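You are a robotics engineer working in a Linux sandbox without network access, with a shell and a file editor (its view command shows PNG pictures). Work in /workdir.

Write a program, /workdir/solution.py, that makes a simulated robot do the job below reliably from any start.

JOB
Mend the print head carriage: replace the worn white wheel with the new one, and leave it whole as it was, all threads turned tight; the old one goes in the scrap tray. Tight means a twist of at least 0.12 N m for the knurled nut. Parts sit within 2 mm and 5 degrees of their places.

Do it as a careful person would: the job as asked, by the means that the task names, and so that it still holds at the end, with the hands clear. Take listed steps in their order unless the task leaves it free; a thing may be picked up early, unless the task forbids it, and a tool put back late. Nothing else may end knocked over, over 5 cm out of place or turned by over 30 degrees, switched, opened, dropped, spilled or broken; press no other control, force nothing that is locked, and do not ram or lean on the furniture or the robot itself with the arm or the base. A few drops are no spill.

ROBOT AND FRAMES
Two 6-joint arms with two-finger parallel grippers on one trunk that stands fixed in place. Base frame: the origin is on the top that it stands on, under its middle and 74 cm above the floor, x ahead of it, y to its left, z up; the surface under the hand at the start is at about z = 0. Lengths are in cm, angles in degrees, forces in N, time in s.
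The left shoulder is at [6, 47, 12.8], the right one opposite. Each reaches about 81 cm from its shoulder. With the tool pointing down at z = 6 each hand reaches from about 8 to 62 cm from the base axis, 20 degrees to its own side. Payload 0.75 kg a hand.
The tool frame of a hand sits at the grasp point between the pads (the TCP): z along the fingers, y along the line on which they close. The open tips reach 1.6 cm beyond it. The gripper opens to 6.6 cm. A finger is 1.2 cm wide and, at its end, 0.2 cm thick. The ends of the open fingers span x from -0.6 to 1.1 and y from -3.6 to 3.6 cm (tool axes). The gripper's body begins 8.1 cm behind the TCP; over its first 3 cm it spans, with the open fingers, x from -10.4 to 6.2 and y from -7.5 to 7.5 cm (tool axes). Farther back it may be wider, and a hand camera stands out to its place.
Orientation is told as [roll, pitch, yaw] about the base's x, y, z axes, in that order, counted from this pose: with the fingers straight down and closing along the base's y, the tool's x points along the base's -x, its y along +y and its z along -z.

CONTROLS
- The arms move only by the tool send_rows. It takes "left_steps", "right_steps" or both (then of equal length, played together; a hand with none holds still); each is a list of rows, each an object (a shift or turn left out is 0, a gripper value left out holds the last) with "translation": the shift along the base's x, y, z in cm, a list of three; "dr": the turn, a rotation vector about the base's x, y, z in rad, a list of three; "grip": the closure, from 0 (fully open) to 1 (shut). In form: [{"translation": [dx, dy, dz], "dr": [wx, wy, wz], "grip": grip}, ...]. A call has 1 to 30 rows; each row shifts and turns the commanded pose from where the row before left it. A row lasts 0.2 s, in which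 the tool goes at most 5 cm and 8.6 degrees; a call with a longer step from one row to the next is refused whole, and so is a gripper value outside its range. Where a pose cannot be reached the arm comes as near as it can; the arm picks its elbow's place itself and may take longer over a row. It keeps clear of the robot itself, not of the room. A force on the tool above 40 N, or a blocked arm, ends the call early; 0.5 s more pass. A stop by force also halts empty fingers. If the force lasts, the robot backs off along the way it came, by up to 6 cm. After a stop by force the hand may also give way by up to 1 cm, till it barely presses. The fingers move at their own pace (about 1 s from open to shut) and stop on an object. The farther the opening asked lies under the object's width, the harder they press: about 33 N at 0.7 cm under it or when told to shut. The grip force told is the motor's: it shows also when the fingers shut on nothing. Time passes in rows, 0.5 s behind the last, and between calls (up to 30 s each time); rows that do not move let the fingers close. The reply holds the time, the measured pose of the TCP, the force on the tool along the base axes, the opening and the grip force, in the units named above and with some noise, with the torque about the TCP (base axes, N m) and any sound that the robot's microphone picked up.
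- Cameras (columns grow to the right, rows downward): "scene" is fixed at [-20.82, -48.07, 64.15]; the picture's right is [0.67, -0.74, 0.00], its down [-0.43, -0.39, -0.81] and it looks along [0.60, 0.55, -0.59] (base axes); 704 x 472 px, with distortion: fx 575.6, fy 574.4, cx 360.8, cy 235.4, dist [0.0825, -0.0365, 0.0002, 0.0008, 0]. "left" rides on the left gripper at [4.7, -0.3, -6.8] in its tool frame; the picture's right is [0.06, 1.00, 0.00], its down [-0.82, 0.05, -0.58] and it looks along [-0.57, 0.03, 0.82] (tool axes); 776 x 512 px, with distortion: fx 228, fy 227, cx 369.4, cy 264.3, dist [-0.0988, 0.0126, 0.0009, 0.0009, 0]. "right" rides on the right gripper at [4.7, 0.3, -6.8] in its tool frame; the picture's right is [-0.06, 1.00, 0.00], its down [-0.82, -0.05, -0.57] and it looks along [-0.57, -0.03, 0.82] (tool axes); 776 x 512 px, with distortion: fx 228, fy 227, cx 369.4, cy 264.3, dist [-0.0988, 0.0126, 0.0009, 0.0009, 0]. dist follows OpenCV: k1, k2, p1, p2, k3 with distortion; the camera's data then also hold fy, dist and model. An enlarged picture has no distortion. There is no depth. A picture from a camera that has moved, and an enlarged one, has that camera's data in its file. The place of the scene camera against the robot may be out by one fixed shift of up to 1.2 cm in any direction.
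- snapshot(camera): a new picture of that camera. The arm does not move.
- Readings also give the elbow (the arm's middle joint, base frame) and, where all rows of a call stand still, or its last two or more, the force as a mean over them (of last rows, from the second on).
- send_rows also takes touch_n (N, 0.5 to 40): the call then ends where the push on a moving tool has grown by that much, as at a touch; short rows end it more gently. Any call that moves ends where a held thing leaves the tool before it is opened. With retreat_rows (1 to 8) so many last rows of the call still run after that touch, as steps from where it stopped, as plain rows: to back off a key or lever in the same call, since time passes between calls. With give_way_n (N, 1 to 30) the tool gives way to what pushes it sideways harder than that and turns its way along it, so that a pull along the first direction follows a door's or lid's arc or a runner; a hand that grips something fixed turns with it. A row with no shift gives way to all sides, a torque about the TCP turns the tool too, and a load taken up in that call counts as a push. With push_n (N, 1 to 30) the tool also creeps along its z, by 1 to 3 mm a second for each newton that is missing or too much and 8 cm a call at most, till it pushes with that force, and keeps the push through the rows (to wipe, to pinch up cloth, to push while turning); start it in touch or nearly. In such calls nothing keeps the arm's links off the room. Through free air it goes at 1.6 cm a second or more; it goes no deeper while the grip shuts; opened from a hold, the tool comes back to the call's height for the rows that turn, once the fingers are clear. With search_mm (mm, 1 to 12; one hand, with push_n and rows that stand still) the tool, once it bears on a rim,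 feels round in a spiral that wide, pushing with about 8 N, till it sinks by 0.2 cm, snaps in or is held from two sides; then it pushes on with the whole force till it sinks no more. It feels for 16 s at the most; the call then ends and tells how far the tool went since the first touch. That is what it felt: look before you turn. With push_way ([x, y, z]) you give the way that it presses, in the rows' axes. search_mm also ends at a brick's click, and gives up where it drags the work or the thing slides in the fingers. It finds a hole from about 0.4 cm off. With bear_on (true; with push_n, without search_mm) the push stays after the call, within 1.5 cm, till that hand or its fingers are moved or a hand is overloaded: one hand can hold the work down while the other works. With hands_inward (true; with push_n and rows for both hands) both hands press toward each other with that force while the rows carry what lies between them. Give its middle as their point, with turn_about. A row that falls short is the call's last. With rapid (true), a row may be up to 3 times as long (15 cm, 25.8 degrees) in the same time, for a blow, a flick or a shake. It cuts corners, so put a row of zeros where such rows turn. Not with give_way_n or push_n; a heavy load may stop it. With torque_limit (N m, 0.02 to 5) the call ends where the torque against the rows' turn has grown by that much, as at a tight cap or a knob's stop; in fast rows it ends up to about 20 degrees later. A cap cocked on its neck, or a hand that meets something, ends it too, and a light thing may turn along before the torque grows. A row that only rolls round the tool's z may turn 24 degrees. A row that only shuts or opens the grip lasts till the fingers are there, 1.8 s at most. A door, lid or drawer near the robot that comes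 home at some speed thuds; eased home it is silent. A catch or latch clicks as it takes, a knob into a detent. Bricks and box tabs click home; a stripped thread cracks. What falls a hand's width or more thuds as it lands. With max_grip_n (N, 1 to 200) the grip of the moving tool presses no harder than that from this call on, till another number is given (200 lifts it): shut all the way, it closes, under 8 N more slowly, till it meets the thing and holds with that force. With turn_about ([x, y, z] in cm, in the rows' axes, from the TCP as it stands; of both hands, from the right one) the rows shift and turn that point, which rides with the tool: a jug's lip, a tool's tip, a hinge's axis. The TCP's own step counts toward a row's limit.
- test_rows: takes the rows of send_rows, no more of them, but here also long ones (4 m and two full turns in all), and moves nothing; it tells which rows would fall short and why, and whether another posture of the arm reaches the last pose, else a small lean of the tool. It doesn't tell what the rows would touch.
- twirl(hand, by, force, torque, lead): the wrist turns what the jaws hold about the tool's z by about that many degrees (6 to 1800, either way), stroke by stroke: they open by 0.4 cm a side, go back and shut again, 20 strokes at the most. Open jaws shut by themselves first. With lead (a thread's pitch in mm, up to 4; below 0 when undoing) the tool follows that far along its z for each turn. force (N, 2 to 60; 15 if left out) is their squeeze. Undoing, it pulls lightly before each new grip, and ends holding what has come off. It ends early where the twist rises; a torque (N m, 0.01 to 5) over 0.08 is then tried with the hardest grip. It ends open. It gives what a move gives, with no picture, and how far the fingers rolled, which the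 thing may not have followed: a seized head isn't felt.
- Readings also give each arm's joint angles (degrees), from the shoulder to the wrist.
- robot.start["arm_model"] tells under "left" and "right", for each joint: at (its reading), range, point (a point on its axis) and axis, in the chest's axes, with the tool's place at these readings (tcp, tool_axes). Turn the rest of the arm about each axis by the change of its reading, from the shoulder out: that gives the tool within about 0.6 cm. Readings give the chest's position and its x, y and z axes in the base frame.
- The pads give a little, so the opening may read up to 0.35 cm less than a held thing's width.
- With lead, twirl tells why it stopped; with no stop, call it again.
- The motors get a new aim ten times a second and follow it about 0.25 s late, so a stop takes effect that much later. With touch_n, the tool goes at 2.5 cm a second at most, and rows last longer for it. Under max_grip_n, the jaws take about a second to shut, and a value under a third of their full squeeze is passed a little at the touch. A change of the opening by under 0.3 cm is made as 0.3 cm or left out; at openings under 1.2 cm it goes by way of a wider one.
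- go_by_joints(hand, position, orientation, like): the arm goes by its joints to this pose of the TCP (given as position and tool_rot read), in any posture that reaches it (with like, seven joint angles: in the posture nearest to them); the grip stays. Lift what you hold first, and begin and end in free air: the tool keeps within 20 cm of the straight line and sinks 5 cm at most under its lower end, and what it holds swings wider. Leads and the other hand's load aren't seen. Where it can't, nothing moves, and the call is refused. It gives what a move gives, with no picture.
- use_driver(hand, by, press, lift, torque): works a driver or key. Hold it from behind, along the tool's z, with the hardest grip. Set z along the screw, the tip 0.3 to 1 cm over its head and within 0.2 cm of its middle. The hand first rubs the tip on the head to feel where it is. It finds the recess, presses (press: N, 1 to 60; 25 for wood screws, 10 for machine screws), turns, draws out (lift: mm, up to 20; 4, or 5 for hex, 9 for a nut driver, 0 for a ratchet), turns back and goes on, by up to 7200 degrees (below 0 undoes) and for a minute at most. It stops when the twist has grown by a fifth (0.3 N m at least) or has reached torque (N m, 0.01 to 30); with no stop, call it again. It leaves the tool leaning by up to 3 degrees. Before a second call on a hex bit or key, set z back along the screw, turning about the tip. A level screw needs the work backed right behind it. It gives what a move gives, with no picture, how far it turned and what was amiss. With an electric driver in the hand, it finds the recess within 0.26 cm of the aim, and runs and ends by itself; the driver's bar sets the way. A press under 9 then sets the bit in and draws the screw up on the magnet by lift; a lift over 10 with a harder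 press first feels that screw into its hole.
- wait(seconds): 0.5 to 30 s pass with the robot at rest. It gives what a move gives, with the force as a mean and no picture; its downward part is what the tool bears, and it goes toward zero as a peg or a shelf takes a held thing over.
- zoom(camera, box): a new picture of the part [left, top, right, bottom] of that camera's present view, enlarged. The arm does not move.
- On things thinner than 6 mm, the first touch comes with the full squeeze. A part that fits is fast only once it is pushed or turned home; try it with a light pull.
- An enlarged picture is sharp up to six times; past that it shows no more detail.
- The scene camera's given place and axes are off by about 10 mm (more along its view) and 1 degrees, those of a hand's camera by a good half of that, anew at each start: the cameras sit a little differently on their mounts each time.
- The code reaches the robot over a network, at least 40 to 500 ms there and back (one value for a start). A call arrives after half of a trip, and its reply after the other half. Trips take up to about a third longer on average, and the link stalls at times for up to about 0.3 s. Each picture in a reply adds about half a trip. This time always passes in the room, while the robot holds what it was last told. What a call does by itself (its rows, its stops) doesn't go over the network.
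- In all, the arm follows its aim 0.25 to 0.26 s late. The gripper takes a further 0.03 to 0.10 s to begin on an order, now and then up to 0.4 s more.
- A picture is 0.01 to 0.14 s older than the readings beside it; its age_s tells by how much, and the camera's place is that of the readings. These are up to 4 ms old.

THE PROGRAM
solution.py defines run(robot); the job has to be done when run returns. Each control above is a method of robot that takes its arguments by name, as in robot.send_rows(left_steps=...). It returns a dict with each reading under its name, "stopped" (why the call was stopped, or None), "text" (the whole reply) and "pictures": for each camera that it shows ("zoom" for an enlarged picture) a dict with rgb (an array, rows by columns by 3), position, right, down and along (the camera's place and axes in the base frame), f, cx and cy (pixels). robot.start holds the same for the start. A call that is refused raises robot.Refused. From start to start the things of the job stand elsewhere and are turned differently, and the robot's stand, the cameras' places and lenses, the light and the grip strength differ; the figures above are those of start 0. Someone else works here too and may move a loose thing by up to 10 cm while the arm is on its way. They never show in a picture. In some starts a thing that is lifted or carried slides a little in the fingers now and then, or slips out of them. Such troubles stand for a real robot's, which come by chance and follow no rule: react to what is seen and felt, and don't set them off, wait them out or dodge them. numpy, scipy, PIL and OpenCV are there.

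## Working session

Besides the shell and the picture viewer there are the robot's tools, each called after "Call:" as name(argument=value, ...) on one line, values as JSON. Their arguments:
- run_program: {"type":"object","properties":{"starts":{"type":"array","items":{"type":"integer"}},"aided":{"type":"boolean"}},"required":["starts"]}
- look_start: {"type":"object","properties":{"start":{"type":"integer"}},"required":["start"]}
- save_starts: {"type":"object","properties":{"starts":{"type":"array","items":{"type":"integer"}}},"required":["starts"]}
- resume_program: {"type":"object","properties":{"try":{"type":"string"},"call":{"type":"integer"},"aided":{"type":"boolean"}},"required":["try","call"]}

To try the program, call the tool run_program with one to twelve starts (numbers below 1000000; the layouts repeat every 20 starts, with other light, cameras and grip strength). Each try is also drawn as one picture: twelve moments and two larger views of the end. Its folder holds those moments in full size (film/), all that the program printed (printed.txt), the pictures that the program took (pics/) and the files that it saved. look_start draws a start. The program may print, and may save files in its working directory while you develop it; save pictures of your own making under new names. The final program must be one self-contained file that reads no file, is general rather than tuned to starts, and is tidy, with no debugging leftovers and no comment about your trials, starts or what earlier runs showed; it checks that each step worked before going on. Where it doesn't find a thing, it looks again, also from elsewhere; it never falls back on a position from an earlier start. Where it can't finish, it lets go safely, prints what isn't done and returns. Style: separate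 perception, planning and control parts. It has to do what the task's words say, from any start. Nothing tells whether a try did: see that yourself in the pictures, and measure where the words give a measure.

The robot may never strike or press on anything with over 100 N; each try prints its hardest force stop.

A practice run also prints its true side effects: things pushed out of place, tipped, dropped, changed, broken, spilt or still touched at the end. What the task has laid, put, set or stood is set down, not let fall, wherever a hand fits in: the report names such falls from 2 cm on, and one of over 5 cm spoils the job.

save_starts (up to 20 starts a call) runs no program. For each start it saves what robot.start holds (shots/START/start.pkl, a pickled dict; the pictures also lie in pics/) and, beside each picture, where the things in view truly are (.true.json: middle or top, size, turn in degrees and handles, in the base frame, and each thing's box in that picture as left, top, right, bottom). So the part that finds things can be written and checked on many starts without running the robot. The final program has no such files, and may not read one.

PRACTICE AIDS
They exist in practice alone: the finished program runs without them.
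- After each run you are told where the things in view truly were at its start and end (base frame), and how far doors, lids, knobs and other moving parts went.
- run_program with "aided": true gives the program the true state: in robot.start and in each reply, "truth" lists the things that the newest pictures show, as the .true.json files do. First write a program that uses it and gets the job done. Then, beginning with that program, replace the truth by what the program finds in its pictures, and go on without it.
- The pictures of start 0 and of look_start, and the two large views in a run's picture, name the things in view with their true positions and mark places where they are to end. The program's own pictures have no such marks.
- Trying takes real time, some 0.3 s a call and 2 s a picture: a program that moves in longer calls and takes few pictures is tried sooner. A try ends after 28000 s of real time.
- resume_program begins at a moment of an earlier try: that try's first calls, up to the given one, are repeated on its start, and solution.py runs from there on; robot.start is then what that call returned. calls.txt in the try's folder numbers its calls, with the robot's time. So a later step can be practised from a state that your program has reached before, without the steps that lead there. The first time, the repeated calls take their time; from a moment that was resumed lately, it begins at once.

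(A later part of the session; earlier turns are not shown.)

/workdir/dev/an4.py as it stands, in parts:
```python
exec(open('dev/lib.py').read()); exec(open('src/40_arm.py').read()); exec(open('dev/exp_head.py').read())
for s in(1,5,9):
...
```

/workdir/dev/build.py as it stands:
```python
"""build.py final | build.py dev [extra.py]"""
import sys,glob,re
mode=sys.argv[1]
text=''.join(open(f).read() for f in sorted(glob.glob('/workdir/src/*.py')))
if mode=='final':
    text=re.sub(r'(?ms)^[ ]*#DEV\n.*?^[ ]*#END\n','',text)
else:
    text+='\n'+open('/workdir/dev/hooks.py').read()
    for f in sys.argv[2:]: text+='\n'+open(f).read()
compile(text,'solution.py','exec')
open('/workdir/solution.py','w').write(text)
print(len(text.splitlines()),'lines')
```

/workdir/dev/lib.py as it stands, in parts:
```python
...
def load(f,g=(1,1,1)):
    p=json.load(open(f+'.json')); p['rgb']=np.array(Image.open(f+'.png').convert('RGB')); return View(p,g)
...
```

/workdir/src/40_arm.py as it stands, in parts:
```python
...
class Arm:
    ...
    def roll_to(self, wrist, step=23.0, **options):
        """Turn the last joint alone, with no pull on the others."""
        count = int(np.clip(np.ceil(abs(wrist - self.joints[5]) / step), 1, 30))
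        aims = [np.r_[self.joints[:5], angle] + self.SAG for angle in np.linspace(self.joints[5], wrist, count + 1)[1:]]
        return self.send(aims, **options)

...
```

```bash
cd /workdir && cat src/20_fit.py src/25_find.py
```

```text
# ----------------------------------------------------------------------------
# Perception: pictures and model fitting
# ----------------------------------------------------------------------------

class View:
    """A picture without distortion; `read` is its camera's pose by the readings."""

    def __init__(self, picture, gains=(1, 1, 1)):
        rgb, self.f = picture["rgb"], float(picture["f"])
        self.centre = np.array([picture["cx"], picture["cy"]], float)
        if picture.get("dist") is not None:
            cx, cy = self.centre
            lens = np.array([[self.f, 0, cx], [0, picture["fy"], cy], [0, 0, 1]])
            plain = np.array([[self.f, 0, cx], [0, self.f, cy], [0, 0, 1]])
            rgb = cv2.undistort(rgb, lens, np.array(picture["dist"], float), None, plain)
        self.rgb = rgb * np.array(gains, np.float32)
        self.size = np.array(rgb.shape[1::-1])
        #DEV
        self.marks = []
        #END
        axes = np.array([picture["right"], picture["down"], picture["along"]], float).T
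        self.read = make_pose(picture["position"], Rotation.from_matrix(axes).as_matrix())

    def pixels(self, points):
        """Pixels of points given in the camera's frame."""
        return self.centre + self.f * points[..., :2] / np.maximum(points[..., 2:], 1e-3)

    def rays(self, pixels):
        flat = (np.asarray(pixels, float) - self.centre) / self.f
        return np.concatenate([flat, np.ones_like(flat[..., :1])], axis=-1)

    def holds(self, pixels, margin=0):
        return np.all((pixels >= margin) & (pixels <= self.size - 1 - margin), axis=-1)

    def colours(self, pixels):
        grid = np.asarray(pixels, np.float32)
        return cv2.remap(self.rgb, grid[..., 0], grid[..., 1], cv2.INTER_LINEAR,
                         borderMode=cv2.BORDER_REPLICATE)


def white_balance(view):
    """Gains that give the table, which fills the top of this view, its usual colour."""
    width, height = view.size
    table = np.median(view.rgb[:height // 3, width // 5:-width // 5].reshape(-1, 3), axis=0)
    gains = np.array(PAINT_COLOURS[TABLE]) / np.maximum(table, 1)
    return gains / gains.mean()


def tint(rgb):
    """Redness, yellowness and a damped brightness of colours."""
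    rgb = np.asarray(rgb, np.float32) + 6.0
    total = rgb.sum(axis=-1)
    return np.stack([(rgb[..., 0] - rgb[..., 1]) / total, (rgb[..., 1] - rgb[..., 2]) / total,
                     0.1 * np.log(total)], axis=-1)


PAINT_TINTS = tint([PAINT_COLOURS[paint] for paint in range(len(PAINT_COLOURS))])
EDGE_TRUST = 0.1


class Stage:
    """What a view would show of some solids, given in the camera's frame."""

    def __init__(self, view, solids):
        self.view = view
        self.items = [(solid, view.pixels(solid.corners)) for solid in solids if solid.corners[:, 2].min() > 0.1]

    def cast(self, pixels):
        """Paint and depth at these pixels."""
        paint, depth = np.full(len(pixels), TABLE), np.full(len(pixels), np.inf)
        rays = self.view.rays(pixels)
        for solid, flat in self.items:
            low, high = flat.min(axis=0), flat.max(axis=0)
            near = np.flatnonzero((pixels[:, 0] >= low[0]) & (pixels[:, 0] <= high[0])
                                  & (pixels[:, 1] >= low[1]) & (pixels[:, 1] <= high[1]))
            if not len(near):
                continue
            slope = rays[near] @ solid.faces[:, :3].T
            slope[slope == 0] = 1e-12
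            reach = -solid.faces[:, 3] / slope
            enter = np.where(slope < 0, reach, -np.inf).max(axis=1)
            leave = np.where(slope > 0, reach, np.inf).min(axis=1)
            hit = (enter < leave) & (enter < depth[near])
            paint[near[hit]], depth[near[hit]] = solid.paint, enter[hit]
        return paint, depth

    def outline(self, spacing, clear=2.5):
        """Visible points on the traced outlines where two paints meet.

        Gives the points, their outward normals in the picture, and the paints inside and outside."""
        found = [(np.zeros((0, 3)), np.zeros((0, 2)), np.zeros(0, int))]
        for solid, flat in self.items:
            if not solid.traced:
                continue
            ring = cv2.convexHull(flat.astype(np.float32), returnPoints=False)[:, 0]
            ring = np.append(ring, ring[0])
            steps = np.diff(flat[ring], axis=0)
            spans = np.linalg.norm(steps, axis=1) + 1e-9
            ends = np.cumsum(spans)
            at = np.arange(spacing / 2, ends[-1], max(spacing, ends[-1] / 1500))
            side = np.searchsorted(ends, at)
            rest = ((ends[side] - at) / spans[side])[:, None]
            points = solid.corners[ring[side]] * rest + solid.corners[ring[side + 1]] * (1 - rest)
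            normals = steps[side][:, ::-1] * [1, -1] / spans[side, None]
            found.append((points, normals, np.full(len(at), solid.paint)))
        columns = [np.concatenate(column) for column in zip(*found)]
        shown = self.view.holds(self.view.pixels(columns[0]), clear + 2)
        points, normals, inner = [column[shown] for column in columns]
        probes = self.view.pixels(points) + np.array([-clear, -0.6, 0.6, clear])[:, None, None] * normals
        paint, depth = [a.reshape(4, len(points)) for a in self.cast(probes.reshape(-1, 2))]
        good = ((paint[0] == inner) & (paint[1] == inner) & (paint[2] == paint[3])
                & (paint[2] != inner) & (paint[2] != UNKNOWN)
                & (np.abs(depth[1] - points[:, 2]) < 0.5) & (depth[2] > points[:, 2] - 0.1))
        return points[good], normals[good], inner[good], paint[2][good]


def find_edges(view, pixels, normals, inner, outer, reach):
    """Offsets along the normals to the nearest change between the two paints, and their weights."""
    width = 3
    along = np.arange(-reach - width - 1, reach + width + 2)
    lines = pixels[:, None] + along[None, :, None] * normals[:, None]
    tangents = (normals[:, ::-1] * [1, -1])[:, None]
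    rgb = sum(view.colours(lines + side * tangents) for side in (-1.5, 0, 1.5)) / 3
    wanted = PAINT_TINTS[inner] - PAINT_TINTS[outer]
    contrast = np.linalg.norm(wanted, axis=1)
    level = np.einsum("nlc,nc->nl", tint(rgb), wanted / contrast[:, None] ** 2)
    spots = np.arange(width + 1, len(along) - width - 1)
    step = sum(level[:, spots - k] - level[:, spots + k] for k in range(1, width + 1)) / width
    favour = 1 - 0.35 * (along[spots] / (reach + 1.0)) ** 2
    best = np.argmax(np.minimum(step, 0.6 + 0.3 * step) * favour, axis=1)
    rows = np.arange(len(pixels))
    strength = step[rows, best]
    window = rgb[rows[:, None], spots[best][:, None] + np.arange(-width - 1, width + 2)]
    change = window[:, :2].mean(axis=1) - window[:, -2:].mean(axis=1)
    slope = np.maximum(np.einsum("nlc,nc->nl", -np.diff(window, axis=1), change), 0) ** 2 + 1e-9
    middles = np.arange(-width - 0.5, width + 1)
    offsets = along[spots][best] + slope @ middles / slope.sum(axis=1)
    weights = np.clip((strength - 0.2) / 0.3, 0, 1)
    return offsets, weights * view.holds(pixels + offsets[:, None] * normals, width)


Fit = collections.namedtuple("Fit", "pose spread share count")


def fit_pose(view, solids, pose, leeway, others=(), search=0.15, spacing=4.0):
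    """Move a body, posed in the camera's frame, until its outline lies on the picture's edges.

    `leeway` is the expected error along and about the body's own axes (cm, degrees), and `search` how
    far aside edges are sought (cm). The result holds the pose, its covariance, and the share and
    number of outline points that lie on an edge."""
    scale = view.f / max(carry(pose, corners_of(solids))[:, 2].mean(), 3.0)
    widest, finest = np.clip(search * scale, 5, 40), max(3, 0.05 * scale)
    reaches = np.geomspace(widest, finest, 2 + int(2.5 * np.log(max(widest / finest, 1)))).round().astype(int)
    prior = np.diag(1 / (np.array(leeway, float) * [1, 1, 1, *np.radians([1, 1, 1])]) ** 2)
    hiding = placed(others, np.eye(4), traced=False)
    first, result = pose, Fit(pose, np.linalg.inv(prior), 0.0, 0)
    for reach in reaches:
        points, normals, inner, outer = Stage(view, placed(solids, pose) + hiding).outline(spacing)
        if len(points) < 8:
            return result._replace(share=0.0, count=0)
        offsets, weights = find_edges(view, view.pixels(points), normals, inner, outer, reach)
        pull = np.c_[normals, -(normals * points[:, :2]).sum(axis=1) / points[:, 2]] * view.f / points[:, 2:]
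        pull = pull @ pose[:3, :3]
        slope = np.c_[pull, np.cross(carry(inverse(pose), points), pull)]
        back = gap_between(np.eye(4), inverse(pose) @ first)
        step = np.zeros(6)
        for stage in range(8):
            misses = offsets - slope @ step
            trust = EDGE_TRUST * weights / (1 + (misses / max(0.7, 0.5 * reach * 0.7 ** stage)) ** 2)
            information = (slope.T * trust) @ slope + prior
            step = np.linalg.solve(information, (slope.T * trust) @ offsets + prior @ back)
        pose = pose @ make_pose(step[:3], turn(step[3:]))
        hits = (np.abs(offsets - slope @ step) < finest / 2) & (weights > 0.3)
        result = Fit(pose, np.linalg.inv(information), float(hits.mean()), int(hits.sum()))
    #DEV
    view.marks.append((view.pixels(points), normals, offsets, hits))
    #END
    return result


def colour_classes(rgb):
    """Masks of the orange, teal and red pixels."""
    redness, yellowness, _ = np.moveaxis(tint(rgb), -1, 0)
    return {ORANGE: (yellowness > 0.135) & (redness > 0.15), TEAL: redness < -0.1,
            RED: (redness > 0.27) & (yellowness < 0.08)}


def centre_on_colours(view, solids, pose, others=(), reach=120, cell=6):
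    """Swing a body about the camera until its coloured areas cover those of the picture."""
    grid = np.mgrid[0:view.size[1]:cell, 0:view.size[0]:cell][::-1].transpose(1, 2, 0).astype(float)
    paint = Stage(view, placed(solids, pose) + list(others)).cast(grid.reshape(-1, 2))[0].reshape(grid.shape[:2])
    seen, pad = colour_classes(view.rgb[::cell, ::cell]), reach // cell
    wanted = np.dstack([(paint == key) * gain for key, gain in ((ORANGE, 1), (TEAL, 2), (RED, 1))])
    shown = np.pad(np.dstack([seen[key] for key in (ORANGE, TEAL, RED)]) - 0.2, ((pad, pad), (pad, pad), (0, 0)))
    match = cv2.matchTemplate(shown.astype(np.float32), wanted.astype(np.float32), cv2.TM_CCORR)
    _, best, _, where = cv2.minMaxLoc(match)
    middle = carry(pose, corners_of(solids).mean(axis=0))
    moved = view.rays(view.pixels(middle) + (np.array(where) - pad) * cell)
    swing = turn(np.cross(middle / length(middle), moved / length(moved)))
    return make_pose(rotation=swing) @ pose, best / max(wanted.sum(), 1)


def find_fingers(view, opening, guess):
    """Pose of the tool in the camera's frame, from the dark outline of its fingers."""
    solids = fingers(opening)
    points, normals, _, _ = Stage(view, placed(solids, guess)).outline(14)
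    dark = np.clip(1.7 - view.rgb.max(axis=2) / 60, 0, 1)
    pose = guess
    for span, step in ((1.7, 0.17), (0.2, 0.04)):
        blur = max(2.0, 0.6 * step * view.f / length(guess[:3, 3]))
        smooth = cv2.GaussianBlur(dark, (0, 0), blur)
        ticks = np.arange(-span, span + step / 2, step)
        shifts = np.stack(np.meshgrid(ticks, ticks, ticks), axis=-1).reshape(-1, 3) + (pose - guess)[:3, 3]
        pixels = view.pixels(points + shifts[:, None])
        inside, outside = [cv2.remap(smooth, (pixels + side * 1.5 * blur * normals).astype(np.float32), None,
                                     cv2.INTER_LINEAR, borderMode=cv2.BORDER_REPLICATE) for side in (-1, 1)]
        pose = make_pose(shifts[np.argmax((inside - outside).sum(axis=1))]) @ guess
    return fit_pose(view, solids, pose, (0.6, 0.6, 0.6, 0.5, 0.5, 0.5), search=0.13)



# ----------------------------------------------------------------------------
# Perception: finding things on the table
# ----------------------------------------------------------------------------

CELL = 0.2
GRID = np.mgrid[0:66:CELL, -50:50:CELL].transpose(1, 2, 0)
Patch = collections.namedtuple("Patch", "cells middle area shares whole")


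def disc(radius):
    size = 2 * int(round(radius / CELL)) + 1
    return cv2.getStructuringElement(cv2.MORPH_ELLIPSE, (size, size))


def grow(mask, radius):
    return cv2.dilate(mask.astype(np.uint8), disc(radius)) > 0


def shrink(mask, radius):
    return cv2.erode(mask.astype(np.uint8), disc(radius)) > 0


class TopView:
    """A view laid out on a level plane, cell by cell of GRID; `hiding` are solids in the camera's frame."""

    def __init__(self, view, camera, height=0.0, hiding=()):
        local = carry(inverse(camera), np.dstack([GRID, np.full(GRID.shape[:2], height)]))
        pixels = view.pixels(local)
        self.seen = view.holds(pixels, 1) & (local[..., 2] > 1) & (np.linalg.norm(local, axis=-1) < 65)
        cover = np.zeros(view.rgb.shape[:2], np.uint8)
        for _, flat in Stage(view, hiding).items:
            cv2.fillConvexPoly(cover, cv2.convexHull(flat.clip(-2e4, 2e4).astype(np.int32)), 1)
        grid = pixels.clip(-9, 9999).astype(np.float32)
        self.seen &= cv2.remap(cv2.dilate(cover, np.ones((5, 5))), grid, None, cv2.INTER_NEAREST) == 0
        rgb = cv2.remap(cv2.GaussianBlur(view.rgb, (0, 0), max(0.6, view.f / 700)), grid, None, cv2.INTER_LINEAR)
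        tints, usual = tint(rgb), PAINT_TINTS[TABLE]
        woody = self.seen & (np.abs(tints[..., :2] - usual[:2]).max(axis=-1) < 0.04)
        if woody.sum() > 50:
            usual = np.median(tints[woody], axis=0)
        strength = (tints[..., :2] @ usual[:2]) / (usual[:2] @ usual[:2])
        aside = np.linalg.norm(tints[..., :2] - strength[..., None] * usual[:2], axis=-1)
        light = np.exp(10 * (tints[..., 2] - usual[2]))
        self.table = self.seen & (strength > 0.5) & (strength < 1.7) & (aside < 0.035) & (light > 0.42)
        self.paints = colour_classes(rgb)
        grey = np.linalg.norm(tints[..., :2], axis=-1) < 0.09
        self.paints[BLACK] = grey & (light < 0.6)
        self.paints[METAL] = grey & (light >= 0.6) & ~self.table

    def patches(self, paint=None, gap=0.0):
        """Connected areas of one paint, or of anything that is not table."""
        mask = self.seen & (~self.table if paint is None else self.paints[paint])
        mask = shrink(grow(mask, gap), gap) if gap else grow(shrink(mask, CELL), CELL)
        count, labels, stats, _ = cv2.connectedComponentsWithStats(mask.astype(np.uint8))
        rim = grow(~self.seen, CELL)
        found = []
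        for label in np.flatnonzero(stats[1:, cv2.CC_STAT_AREA] * CELL ** 2 > 1.2) + 1:
            cells = labels == label
            shares = {key: float(area[cells].mean()) for key, area in self.paints.items()}
            found.append(Patch(GRID[cells], GRID[cells].mean(axis=0), cells.sum() * CELL ** 2, shares,
                               not rim[cells].any()))
        return found


def rectangle_round(points):
    """Level pose of the smallest rectangle round points, with x along its long side, and its sides."""
    middle, sides, angle = cv2.minAreaRect(np.asarray(points, np.float32))
    return make_pose((*middle, 0), about_z(angle + 90 * (sides[1] > sides[0]))), sorted(sides, reverse=True)


def spot_cradle(top):
    """Places that show the cradle's orange next to the brace's teal, the best first."""
    teal = GRID[top.paints[TEAL] & top.seen]
    found = []
    for patch in top.patches(ORANGE, gap=2.0):
        near = np.linalg.norm(teal - patch.middle, axis=1) < 13
        if patch.area > 25 and near.sum() * CELL ** 2 > 4:
            found.append((patch.area, tuple(rectangle_round(patch.cells)[0][:2, 3])))
    return [np.array(place) for _, place in sorted(found, reverse=True)]


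def find_assembly(view, camera, solids, place, others):
    """Fit the whole assembly, whichever way it is turned, near a place on the table."""
    trials = [centre_on_colours(view, solids, inverse(camera) @ make_pose((*place, 0), about_z(yaw)), others, 180, 10)
              for yaw in range(0, 360, 15)]
    trials.sort(key=lambda trial: -trial[1])
    fits = [fit_pose(view, solids, pose, (3, 3, 3, 5, 5, 10), others, 1.0)
            for pose, _ in trials[:3]]
    return max(fits, key=lambda fit: fit.share)


def spot_tray(top):
    """Pose of the red tray, if all of it is in view."""
    for patch in top.patches(RED, gap=0.4):
        pose, (long, short) = rectangle_round(patch.cells)
        if patch.whole and 9.5 < long < 14 and 7 < short < 11.5 and patch.area > 0.65 * long * short:
            return pose
    return None


def spot_parts(top, kind):
    """Free-lying areas that have about the size and the colours of a kind of part."""
    low, high = (2.0, 8.5) if kind.round else (11.0, 45.0)
    return [patch for patch in top.patches(gap=0.4) if patch.whole and low < patch.area < high
            and sum(patch.shares[paint] for paint in kind.paints) > 0.45]


def resting_poses(kind, patch):
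    """Poses in which a part may rest on the table and cover this patch."""
    if kind.round:
        return [make_pose((*patch.middle, 0))]
    _, axes = np.linalg.eigh(np.cov(patch.cells.T))
    yaw = np.degrees(np.arctan2(axes[1, 1], axes[0, 1]))
    return [make_pose((*patch.middle, 0), about_z(yaw + extra)) @ make_pose((-1.3, 0, 0))
            for extra in range(0, 360, 20)]


def tyre_lightness(view, pose, others):
    """How light the tyre of a wheel, posed in the camera's frame, looks beside the table."""
    points = carry(pose, np.concatenate([circle(1.07, 0.9), circle(WHEEL_RADIUS, 0.5)]))
    pixels = view.pixels(points)
    depth = Stage(view, placed(WHEEL, pose) + list(others)).cast(pixels)[1]
    pixels = pixels[view.holds(pixels) & (depth > points[:, 2] - 0.1)]
    if len(pixels) < 6:
        return 0.0
    return float(np.median(view.colours(pixels[None]).mean(axis=-1)) / np.percentile(view.rgb.mean(axis=-1), 70))
```

```bash
cd /workdir && cat src/30_bench.py; ls runs | tail -5; cat runs/010_start5/notes.txt; ls runs/010_start5
```

```text
# ----------------------------------------------------------------------------
# Planning: what lies where, and where the hand fits
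# ----------------------------------------------------------------------------

ON_CARRIAGE, ON_TABLE, IN_TRAY, IN_HAND, LOST = "on the carriage", "on the table", "in the tray", "in the hand", "lost"


class Part:
    """A part that can be picked up. `local` is its pose on the carriage, in the tool or on the bench."""

    def __init__(self, name, kind, stud=None):
        self.name, self.kind, self.stud = name, kind, stud
        self.state, self.local = ON_CARRIAGE, self.seat()

    def seat(self, height=None):
        """Its place on the carriage, or a place above that."""
        middle = (0, 0) if self.stud is None else STUDS[self.stud]
        return make_pose((*middle, self.kind.seat if height is None else height))

    def grips(self):
        """Poses of the tool that holds it, in its own frame."""
        height = self.kind.tips + FINGER_REACH
        if self.kind.round:
            return [tool_pose((0, 0, height), yaw) for yaw in range(0, 360, 15)]
        return [tool_pose((0.35, 0, height), 180), tool_pose((0.85, 0, height), 0)]

    @property
    def gape(self):
        """The opening that lets the fingers pass it."""
        return self.kind.width + 1.2


def slab(xs, ys, height):
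    x, y = np.meshgrid(*[np.linspace(*ends, int(ends[1] - ends[0]) + 2) for ends in (xs, ys)])
    return np.c_[x.ravel(), y.ravel(), np.full(x.size, height)]


ASSEMBLY_TOPS = np.concatenate([slab((-5.8, 5.8), (-6.2, 6.2), 0.6), slab((-5, 5), (-4.6, 4.6), 5.1),
                                slab((-4, 4), (-3.6, 3.6), 9.9)])
BRACE_TOPS = np.concatenate([slab((-3.9, 3.9), (-0.9, 0.9), BRACE_HEIGHT), slab((2.1, 3.9), (-3.5, 3.5), BRACE_HEIGHT)])
TRAY_TOPS = slab((-5.5, 5.5), (-4.25, 4.25), TRAY_RIM)
TRAY_TOPS = TRAY_TOPS[(np.abs(TRAY_TOPS[:, :2]) > [5.4, 4.2]).any(axis=1)]


def clearance(tool, opening, tops):
    """Room between the hand, with all that lies behind it, and the tops of things."""
    half = opening / 2
    #                 tool z,  x from, to,   half width
    boxes = np.array([(1.6,    -0.6,   1.1,  half + 0.55),
                      (0.7,    -1.3,   1.5,  half + 1.6),
                      (-1.5,   -2.0,   2.0,  half + 3.0),
                      (-3.2,   -2.6,   2.3,  half + 4.5),
                      (-5.4,   2.3,    7.9,  2.7),
                      (-8.0,   -10.5,  6.3,  7.6)]).T[:, :, None]
    x, y, z = carry(inverse(tool), tops).T
    gaps = np.maximum(np.maximum(z - boxes[0], np.abs(y) - boxes[3]), np.maximum(boxes[1] - x, x - boxes[2]))
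    return float(gaps.min(initial=20.0))


class Bench:
    """All that is known of the things on the table."""

    def __init__(self):
        self.cradle = self.carriage = self.tray = None
        self.nuts = [Part("nut %d" % (stud + 1), NUTS, stud) for stud in range(len(STUDS))]
        self.wheels = [Part("wheel %d" % (stud + 1), WHEELS, stud) for stud in range(len(STUDS))]
        self.brace = Part("the brace", BRACES)
        self.spare = Part("the new wheel", WHEELS)
        self.spare.state = LOST
        self.parts = [*self.nuts, *self.wheels, self.brace, self.spare]
        self.bare = np.zeros(GRID.shape[:2], bool)
        self.clutter = np.zeros((0, 3))

    def pose_of(self, part):
        return self.carriage @ part.local if part.state == ON_CARRIAGE else part.local

    def carriage_solids(self, without=None):
        """The carriage and what is on it, in its own frame; the wheels only hide things."""
        solids = list(CARRIAGE)
        for part in self.parts:
            if part.state == ON_CARRIAGE and part is not without:
                plain = {"paint": UNKNOWN, "traced": False} if part.kind.seat == WHEEL_SEAT else {}
                solids += placed(part.kind.solids, part.local, **plain)
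        return solids

    def scenery(self, without=None):
        return placed(CRADLE, self.cradle) + placed(self.carriage_solids(without), self.carriage)

    def map_table(self, tops):
        """Note where these top views show bare table. Unknown things count as steep heaps."""
        self.bare = np.any([top.table for top in tops], axis=0)
        known = np.zeros_like(self.bare)
        flat = np.dstack([GRID, np.zeros(GRID.shape[:2])])
        areas = [(self.cradle, (6.6, 7.0)), (self.tray, (6.4, 5.2))]
        areas += [(part.local, (part.kind.radius + 0.9,) * 2) for part in self.parts if part.state == ON_TABLE]
        for pose, halves in areas:
            if pose is not None:
                known |= (np.abs(carry(inverse(pose), flat)[..., :2]) < halves).all(axis=-1)
        taken = grow(shrink(~self.bare & ~known, CELL), CELL)
        depth = cv2.distanceTransform(taken.astype(np.uint8), cv2.DIST_L2, 5) * CELL
        heaps = np.dstack([GRID, np.minimum(1.5 + 2.2 * depth, 27.0)])[::4, ::4]
        self.clutter = heaps[taken[::4, ::4] & (depth[::4, ::4] < 14)]

    def tops(self, near, radius=18.0, without=None, assembly=True):
        """Top points of whatever stands round a place."""
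        groups = [self.clutter]
        if assembly:
            groups.append(carry(self.cradle, ASSEMBLY_TOPS))
        if self.tray is not None:
            groups.append(carry(self.tray, TRAY_TOPS))
        for part in self.parts:
            if part.state == ON_TABLE and part is not without:
                groups.append(carry(part.local, corners_of(part.kind.solids)[::3] if part.kind.round else BRACE_TOPS))
        tops = np.concatenate(groups)
        return tops[np.linalg.norm(tops[:, :2] - near[:2], axis=1) < radius]

    def best_pose(self, arm, poses, part, assembly=True, wrist=None):
        """Of some poses of the tool, the one with good room and the least turn of the wrist; and its room."""
        tops = self.tops(poses[0][:3, 3], without=part, assembly=assembly)
        wrist = arm.joints[5] if wrist is None else wrist
        rated = []
        for rank, pose in enumerate(poses):
            room = clearance(pose, part.gape, tops) if abs(arm.wrist_at(pose)) < 160 else -20.0
            effort = abs(arm.wrist_at(pose) - wrist) / 360 if part.kind.round else 0.5 * rank
            rated.append((min(room, 2.0) - 0.4 * effort, room, rank))
        _, room, rank = max(rated)
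        return poses[rank], room

    def free_places(self, part, arms):
        """Poses on bare table where all these arms can put a part down and take it again, near ones first."""
        spots = GRID[::5, ::5][(shrink(self.bare, part.kind.radius + 1.5) & (GRID[..., 0] > 10))[::5, ::5]]
        cost = np.linalg.norm(spots - self.cradle[:2, 3], axis=1) + 0.15 * np.abs(spots[:, 0] - 20)
        grips = part.grips()[::2] if part.kind.round else part.grips()[:1]
        for spot in spots[np.argsort(cost)]:
            above = tool_pose((*spot, 8.0), 0)
            if not all(4.0 < arm.spare_reach(above) < 36.0 for arm in arms):
                continue
            tops = self.tops(spot, without=part)
            if np.linalg.norm(tops[:, :2] - spot, axis=1).min(initial=20.0) < part.kind.radius + 3.2:
                continue
            place = make_pose((*spot, 0), about_z(heading(self.cradle)))
            rooms = [clearance(place @ grip, part.gape, tops) for grip in grips]
            if np.mean(np.array(rooms) > 1.5) > 0.3:
                yield place

    def route(self, arm, start, goal):
        """Poses that lead up, across and down to the goal, clear of everything."""
        for height in (14.5, 18.0, 23.0, 30.0):
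            ends = [arm.within_reach(make_pose((*pose[:2, 3], max(height, pose[2, 3])), pose[:3, :3]))
                    for pose in (start, goal)]
            way = arm.line(*ends, 3.0)
            if all(clearance(pose, arm.opening, self.tops(pose[:3, 3])) > 1.0 for pose in way[1:-1:2]):
                break
        return [*ends, goal]
009_start35
009_start37
009_start38
010_start40
010_start5
0 0s === step 0
5 4s fingers left 0.99
8 6s assembly left 0.82 469 [22.7  -1.14  0.56] 0.09 2.96
17 16s fingers right 0.92
20 18s assembly right 0.93 458 [22.89  0.18  0.33] -1.71 3.53
24 22s map [24.    0.19  0.  ] 0.09 tray [25.54 12.29] wheel [32.32 -8.72] [[32.5, -8.8], [32.3, -8.7], [32.4, -9.0], [32.7, -9.1], [32.2, -8.9], [37.8, -46.0]]
24 22s === step 1
27 27s inspect 1.00 0.98 inn [ 2.8 -1.5 -3.7  0.3  0.4 -0.2] car [-0.2 -0.1 -0.1 -0.1 -0.1  0.1] up 0.03
27 27s seated nut 1 0.97 57 [-0.01 -0.   -0.04] 0.13
32 32s Traceback (most recent call last):
  File "solution.py", line 1482, in run
    note('=== step',k); step()
                        ~~~~^^
  File "solution.py", line 1421, in <lambda>
    return [self.survey, *[lambda nut=nut: self.take_off_nut(nut) for nut in bench.nuts], self.take_off_brace,
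                                           ~~~~~~~~~~~~~~~~~^^^^^
  File "solution.py", line 1370, in take_off_nut
    self.unscrew(nut)
    ~~~~~~~~~~~~^^^^^
  File "solution.py", line 1208, in unscrew
    arm.roll_to(WRIST_END)
    ~~~~~~~~~~~^^^^^^^^^^^
  File "solution.py", line 886, in roll_to
    return self.send(aims, **options)
           ~~~~~~~~~^^^^^^^^^^^^^^^^^
  File "solution.py", line 826, in send
    reply = self.note(self.robot.send_rows(**{self.side + "_steps": rows}, **options))
                      ~~~~~~~~~~~~~~~~~~~~^^^^^^^^^^^^^^^^^^^^^^^^^^^^^^^^^^^^^^^^^^^
  File "solution.py", line 1433, in f
    r=getattr(s.r,name)(**k); s.n+=1; s.t=r.get('time',s.t)
           ~~~~~~~~~~~~^^
Refused: row 1 steps farther than a row can; nothing moved

calls.txt
film
film.png
log.pkl
map0024.png
notes.txt
pics
printed.txt
solution.py
state01.txt
v0005_fingers.jpg
v0008_assembly.jpg
v0017_fingers.jpg
v0020_assembly.jpg
v0027_inspect.jpg
```

```bash
cd /workdir && cat dev/ebase.py dev/e2.py dev/e3.py dev/e4.py; python3 - <<'E'
import pickle
s,c=pickle.load(open('runs/010_start5/log.pkl','rb'))
for x in c[-4:]:
    print(x[0],x[1],{k:(v[:2] if isinstance(v,list) else v) for k,v in x[2].items()},{k:v for k,v in x[3].items() if k!='truth'})
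print(s['arm_model']['left'])
E
```

```text
def truth_of(r,name): 
    t=r['truth']; t=t if isinstance(t,list) else sum(t.values(),[])
    return [x for x in t if x['name']==name]
def calibrate(arm):
    arm.open_to(4.0)
    v=arm.zoom(carry(arm.pose,corners_of(fingers(4.0)[::2])),0.9); f=find_fingers(v,arm.opening,inverse(arm.mount)); show(v,'f')
    print('fingers',round(f.share,2),f.count,deg(gap_between(arm.mount,inverse(f.pose)))); arm.mount=inverse(f.pose)
def fix(arm,F,solids,coarse=False,margin=0.5,name='fix'):
    v=arm.zoom(carry(F,corners_of(solids)),margin); T=inverse(arm.camera)@F
    oth=placed(fingers(arm.opening),inverse(arm.mount))
    if coarse: T,_=centre_on_colours(v,solids,T,oth)
    f=fit_pose(v,solids,T,(2,2,2,5,5,5),oth,reaches=(25,20,12,8,5,3) if coarse else (10,6,3))
    tool=F@inverse(f.pose)@inverse(arm.mount)
    A=np.eye(6); r=tool[:3,3]-F[:3,3]; A[:3,3:]=-np.cross(np.eye(3),r).T.T*-1
    R=np.kron(np.eye(2),F[:3,:3]); A[:3,3:]=np.cross(np.eye(3),r).T
    S=A@R@f.spread@R.T@A.T+np.diag([.005,.005,.005,.0005,.0005,.0005])**2
    print(name,round(f.share,2),f.count,deg(gap_between(arm.pose,tool)),deg(np.sqrt(np.diag(S))))
    arm.learn(tool,S); show(v,name); return v
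def run(robot):
    robot=Log(robot)
    try: main(robot)
    finally: robot.save()
def whole(nuts=(0,1,2),brace=True,worn=True):
    s=CRADLE+CARRIAGE
    for i,st in enumerate(STUDS):
        if i or worn: s=s+placed(WHEEL if i else WORN_WHEEL,make_pose((*st,WHEEL_SEAT)))
        if i in nuts: s=s+placed(NUT,make_pose((*st,NUT_SEAT)))
    if brace: s=s+placed(BRACE,make_pose((0,0,BRACE_SEAT)))
    return s
def nutfit(arm,F,i,z,S):
    v=arm.zoom(carry(F,[(*STUDS[i],9.3)]),2.2); oth=placed(fingers(arm.opening),inverse(arm.mount))+placed(S,inverse(arm.camera)@F)
    f=fit_pose(v,NUT,inverse(arm.camera)@F@make_pose((*STUDS[i],z)),(.1,.1,.3,.5,.5,.01),oth,reaches=(16,10,6,3)); show(v,'nut')
    p=(inverse(F)@arm.camera@f.pose)[:3,3]; print('nut',p,round(f.share,2)); return p[2]
def roll(arm,by,**o):
    n=int(np.ceil(abs(by)/23)); a=arm.joints+arm.SAG+arm.slack
    return arm.send([a+np.r_[0,0,0,0,0,by*(k+1)/n] for k in range(n)],**o)
def nutfit(arm,F,i,z,S):
    v=arm.zoom(carry(F,[(*STUDS[i],9.3)]),2.2); oth=placed(fingers(arm.opening),inverse(arm.mount))+placed(S,inverse(arm.camera)@F)
    f=fit_pose(v,NUT,inverse(arm.camera)@F@make_pose((*STUDS[i],z)),(.1,.1,.3,.5,.5,.01),oth,reaches=(16,10,6,3)); show(v,'nut')
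    p=(inverse(F)@arm.camera@f.pose)[:3,3]; print('nut',p,round(f.share,2)); return p[2]
def roll(arm,by,**o):
    n=int(np.ceil(abs(by)/23)); a=arm.joints+arm.SAG+arm.slack
    return arm.send([a+np.r_[0,0,0,0,0,by*(k+1)/n] for k in range(n)],**o)
def main(robot):
    c=truth_of(robot.start,'spare print head')[0]['centre']; F=make_pose((c[0],c[1],0))
    arm=Arm(robot,'right' if c[1]<=0 else 'left'); sg=-1 if arm.side=='right' else 1
    other=Arm(robot,'left' if sg<0 else 'right'); other.move(tool_pose((22,-sg*38,28),0))
    arm.move(tool_pose((16,sg*24,14),0)); calibrate(arm)
    S=whole()
    arm.move(tool_pose((c[0]-3,c[1],17),0)); fix(arm,F,S,True,2.0)
    g=tool_pose(carry(F,(*STUDS[0],15)),0); arm.move(g)
    rng=np.random.default_rng(0); a0=arm.joints+arm.SAG; a=a0+arm.slack; rec=[]; d=np.ones(6); 
    for k in range(140):
        d*=np.where(rng.random(6)<.15,-1,1); d=np.where(np.abs(a-a0)>3*arm.DEAD_BAND,-np.sign(a-a0),d)
        step=d*arm.DEAD_BAND*rng.choice([.1,.25,.5,1],6)
        n=1 if k<70 else 4
        b=arm.joints+arm.SAG+arm.slack
        arm.send([b+step*(m+1)/n for m in range(n)],free=False); a=a+step; rec.append((a,arm.joints,np.array(arm.reading('joint angles'))[arm.chain.JOINTS]))
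    pickle.dump(rec,open('rec.pkl','wb'))
    g=tool_pose(carry(F,(*STUDS[0],13)),0); arm.move(g); arm.settle(g); fix(arm,F,S); arm.settle(g)
    g=tool_pose(carry(F,(*STUDS[0],10.6)),0); arm.move(g,step=.5); arm.settle(g); fix(arm,F,S); arm.settle(g); print(deg(gap_between(arm.pose,g)))
    arm.rest(); S=whole((1,2)); z=nutfit(arm,F,0,NUT_SEAT,S); print('call',robot.n)
    if robot.start['right_position'][1]>-20:
      for k in range(2):
        r=arm.note(robot.twirl(hand=arm.side,by=-1800,lead=-0.8)); print([l for l in r['text'].split('\n') if not l.startswith(('left','chest'))])
        print(deg(gap_between(arm.pose,g))); fix(arm,F,S); z=nutfit(arm,F,0,z,S)
        if arm.opening<2.2: break
    else:
      for k in range(3):
        arm.open_to(3.2); roll(arm,165-arm.joints[5]); print(deg(gap_between(arm.pose,g))); r=arm.open_to(0,max_grip_n=20); print(' shut',arm.opening,arm.reading('grasp_force'),deg(gap_between(arm.pose,g)))
        r=roll(arm,-330); print(' rolled',r['stopped'],arm.joints[5],arm.opening,deg(gap_between(arm.pose,g)),r['time'],truth_of(r,'knurled nut'))
        arm.open_to(3.2); fix(arm,F,S); z=nutfit(arm,F,0,z,S)
def main(robot):
    c=truth_of(robot.start,'spare print head')[0]['centre']; F=make_pose((c[0],c[1],0))
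    arm=Arm(robot,'right' if c[1]<=0 else 'left'); sg=-1 if arm.side=='right' else 1
    other=Arm(robot,'left' if sg<0 else 'right'); other.move(tool_pose((22,-sg*38,28),0))
    arm.move(tool_pose((16,sg*24,14),0)); calibrate(arm)
    S=whole()
    arm.move(tool_pose((c[0]-3,c[1],17),0)); fix(arm,F,S,True,2.0)
    g=tool_pose(carry(F,(*STUDS[0],13)),0); arm.move(g); fix(arm,F,S)
    for k in range(12): arm.move(g,step=.5); print(deg(gap_between(arm.pose,g))[:3],end='')
    g=tool_pose(carry(F,(*STUDS[0],10.5)),0); arm.move(g,step=.5); arm.settle(g); fix(arm,F,S); arm.settle(g); print(deg(gap_between(arm.pose,g)))
    S=whole((1,2)); z=NUT_SEAT
    for k in range(15):
        arm.open_to(3.2); roll(arm,165-arm.joints[5])
        g=tool_pose(carry(F,(*STUDS[0],z+2.1)),tool_yaw(arm.pose)); arm.settle(g,.1,2); r=arm.open_to(0)
        r=roll(arm,-330); t=[x for x in truth_of(r,'knurled nut') if abs(x['centre'][0]-c[0]+3)<2]
        print(k,robot.n,r['time'],r['stopped'],arm.opening,deg(gap_between(arm.pose,g))[:3],[(x['centre'],x['yaw'],x['tilt']) for x in t],r.get('sound'))
        arm.open_to(3.2); z=nutfit(arm,F,0,z+.09,S)
def main(robot):
    for side,sg in(('left',1),('right',-1)):
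        arm=Arm(robot,side); arm.move(tool_pose((19,sg*24,30),0),step=4); arm.snapshot()
        arm.open_to(4.0); v=arm.zoom(carry(arm.pose,corners_of(fingers(4.0)[::2])),0.9); f=find_fingers(v,arm.opening,inverse(arm.mount)); print(round(f.share,2),end=' ')
        arm.open_to(6.6)
        arm.move(tool_pose((34,sg*14,30),0),step=4); arm.snapshot()
        arm.move(tool_pose((19,sg*34,28),0),step=4)
29 send_rows {'right_steps': [{'translation': [-0.11418607407771475, 0.020065444705934965, 0.11969329580334431], 'dr': [0.0030076555974367, -0.0006015559844771948, -0.0010795374614687668]}]} {'stopped': None, 'time': 28.9, 'left_position': [16.66, 34.64, 27.14], 'left_tool_rot': [-3.1, 0.7, 0.1], 'left_ft_force': [1.0, -3.0, 2.1], 'left_moment': [-0.06, 0.01, 0.08], 'left_grip_width': 6.61, 'left_grasp_force': 0.0, 'left_joint angles': [45.9, -37.4, 0.0, 114.2, 2.8, 101.5, 46.6], 'left_elbow': [-3.41, 56.69, 40.22], 'right_position': [21.3, -0.65, 12.53], 'right_tool_rot': [-3.2, 0.9, -77.5], 'right_ft_force': [5.2, 13.1, 1.6], 'right_moment': [-0.11, 0.02, 0.11], 'right_grip_width': 3.31, 'right_grasp_force': 0.0, 'right_joint angles': [70.4, 28.1, 0.0, 69.5, 3.3, 83.3, 147.5], 'right_elbow': [12.5, -28.7, 36.48], "right joints allow a turn about the tool's z of": [20.0, -320.0], 'chest position': [-0.0, 0.01, 12.79], 'chest axes': [[1.0, 0.0, 0.0], [0.0, 1.0, 0.0], [0.0, 0.0, 1.0]]}
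30 send_rows {'right_steps': [{'translation': [-0.03069887441490593, 0.15691370553840756, 0.40208841376400883], 'dr': [0.008617012156298997, -0.002503224717445021, -0.001025991914924143]}]} {'stopped': None, 'time': 29.8, 'left_position': [16.64, 34.62, 27.16], 'left_tool_rot': [-3.1, 0.7, 0.1], 'left_ft_force': [0.0, -2.0, 1.2], 'left_moment': [0.01, -0.03, 0.1], 'left_grip_width': 6.61, 'left_grasp_force': 0.0, 'left_joint angles': [45.9, -37.4, 0.0, 114.2, 2.8, 101.5, 46.6], 'left_elbow': [-3.41, 56.69, 40.22], 'right_position': [21.12, -0.74, 12.63], 'right_tool_rot': [-3.4, 0.6, -77.5], 'right_ft_force': [0.5, -1.5, -4.0], 'right_moment': [0.12, -0.02, 0.13], 'right_grip_width': 3.31, 'right_grasp_force': 0.0, 'right_joint angles': [70.6, 28.1, 0.0, 69.4, 3.3, 83.8, 147.6], 'right_elbow': [12.41, -28.71, 36.48], "right joints allow a turn about the tool's z of": [20.0, -320.0], 'chest position': [-0.0, 0.01, 12.79], 'chest axes': [[1.0, 0.0, 0.0], [0.0, 1.0, 0.0], [0.0, 0.0, 1.0]]}
31 send_rows {'right_steps': [{'translation': [0.16708556437959032, -0.24758956052959036, -1.9251834288835141], 'dr': [-0.03062224731733136, 0.010488513947669, -0.004334901982862154]}, {'translation': [0.03229094199201299, 0.021496519054011287, -0.4904972725300887], 'dr': [0.001995945449034612, -0.0008918498932673955, -0.0022295974550346222]}]} {'stopped': None, 'time': 31.2, 'left_position': [16.64, 34.62, 27.16], 'left_tool_rot': [-3.1, 0.7, 0.1], 'left_ft_force': [0.1, -2.4, 1.4], 'left_moment': [-0.03, -0.04, 0.1], 'left_grip_width': 6.61, 'left_grasp_force': 0.1, 'left_joint angles': [45.9, -37.4, 0.0, 114.2, 2.8, 101.5, 46.6], 'left_elbow': [-3.41, 56.69, 40.22], 'right_position': [21.18, -0.59, 10.85], 'right_tool_rot': [-3.1, 1.0, -77.9], 'right_ft_force': [0.5, 1.6, 3.1], 'right_moment':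 [-0.08, 0.01, 0.0], 'right_grip_width': 3.31, 'right_grasp_force': 0.1, 'right_joint angles': [70.6, 28.6, 0.0, 72.0, 3.2, 80.2, 147.8], 'right_elbow': [12.49, -28.5, 36.3], "right joints allow a turn about the tool's z of": [20.0, -320.0], 'chest position': [-0.0, 0.01, 12.79], 'chest axes': [[1.0, 0.0, 0.0], [0.0, 1.0, 0.0], [0.0, 0.0, 1.0]]}
32 send_rows {'right_steps': [{'translation': [0.023060528454820428, -0.014364207027348641, 0.7399452901779746], 'dr': [0.016675016497652906, -0.005813765287814268, 0.0026534210195270783]}]} {'stopped': None, 'time': 32.0, 'left_position': [16.64, 34.62, 27.15], 'left_tool_rot': [-3.1, 0.7, 0.1], 'left_ft_force': [0.4, -1.5, 0.3], 'left_moment': [-0.02, -0.03, 0.09], 'left_grip_width': 6.61, 'left_grasp_force': 0.0, 'left_joint angles': [45.9, -37.4, 0.0, 114.2, 2.8, 101.5, 46.6], 'left_elbow': [-3.41, 56.69, 40.22], 'right_position': [21.19, -0.64, 10.65], 'right_tool_rot': [-3.0, 1.0, -78.1], 'right_ft_force': [3.1, 8.8, 0.8], 'right_moment': [-0.02, 0.02, 0.04], 'right_grip_width': 3.31, 'right_grasp_force': 0.0, 'right_joint angles': [70.6, 28.6, 0.0, 72.4, 3.2, 79.7, 148.1], 'right_elbow': [12.49, -28.5, 36.3], "right joints allow a turn about the tool's z of": [20.0, -320.0], 'chest position': [-0.0, 0.01, 12.79], 'chest axes': [[1.0, 0.0, 0.0], [0.0, 1.0, 0.0], [0.0, 0.0, 1.0]]}
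{'at': [51.87, 16.74, 0.01, 66.3, 0.09, 98.17, 51.48], 'range': [[-175.0, 175.0], [-104.0, 70.0], [0.0, 0.0], [2.0, 178.0], [-175.0, 175.0], [-105.0, 126.0], [-175.0, 175.0]], 'point': [[6.0, 47.0, -4.8], [6.0, 47.0, 0.0], [6.0, 47.0, 0.0], [14.86, 35.72, 27.02], [27.12, 20.1, 29.44], [33.24, 12.29, 30.65], [33.09, 12.46, 20.18]], 'axis': [[0.0, 0.0, -1.0], [0.7866, 0.6174, 0.0], [0.0, 0.0, 0.0], [0.7866, 0.6174, 0.0], [-0.6129, 0.7808, -0.121], [0.7867, 0.6173, -0.0016], [0.0144, -0.0158, 0.9998]], 'slides': [False, False, False, False, False, False, False], 'tcp': [32.97, 12.61, 10.68], 'tool_axes': [[-0.9999, 0.0061, 0.0137], [0.0063, 0.9999, 0.0157], [-0.0136, 0.0158, -0.9998]]}
```

```bash
cd /workdir && python3 - <<'E'
import re
p='src/40_arm.py'; s=open(p).read()
s=s.replace('''        count = int(np.clip(np.ceil(abs(wrist - self.joints[5]) / step), 1, 30))
        aims = [np.r_[self.joints[:5], angle] + self.SAG for angle in np.linspace(self.joints[5], wrist, count + 1)[1:]]
''','''        count = int(np.clip(np.ceil(abs(wrist - self.joints[5]) / step), 1, 29))
        aims = [np.r_[self.joints[:5], angle] + self.SAG for angle in np.linspace(self.joints[5], wrist, count + 1)]
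''')
open(p,'w').write(s)
E
python3 dev/build.py dev
```

```text
1486 lines
```

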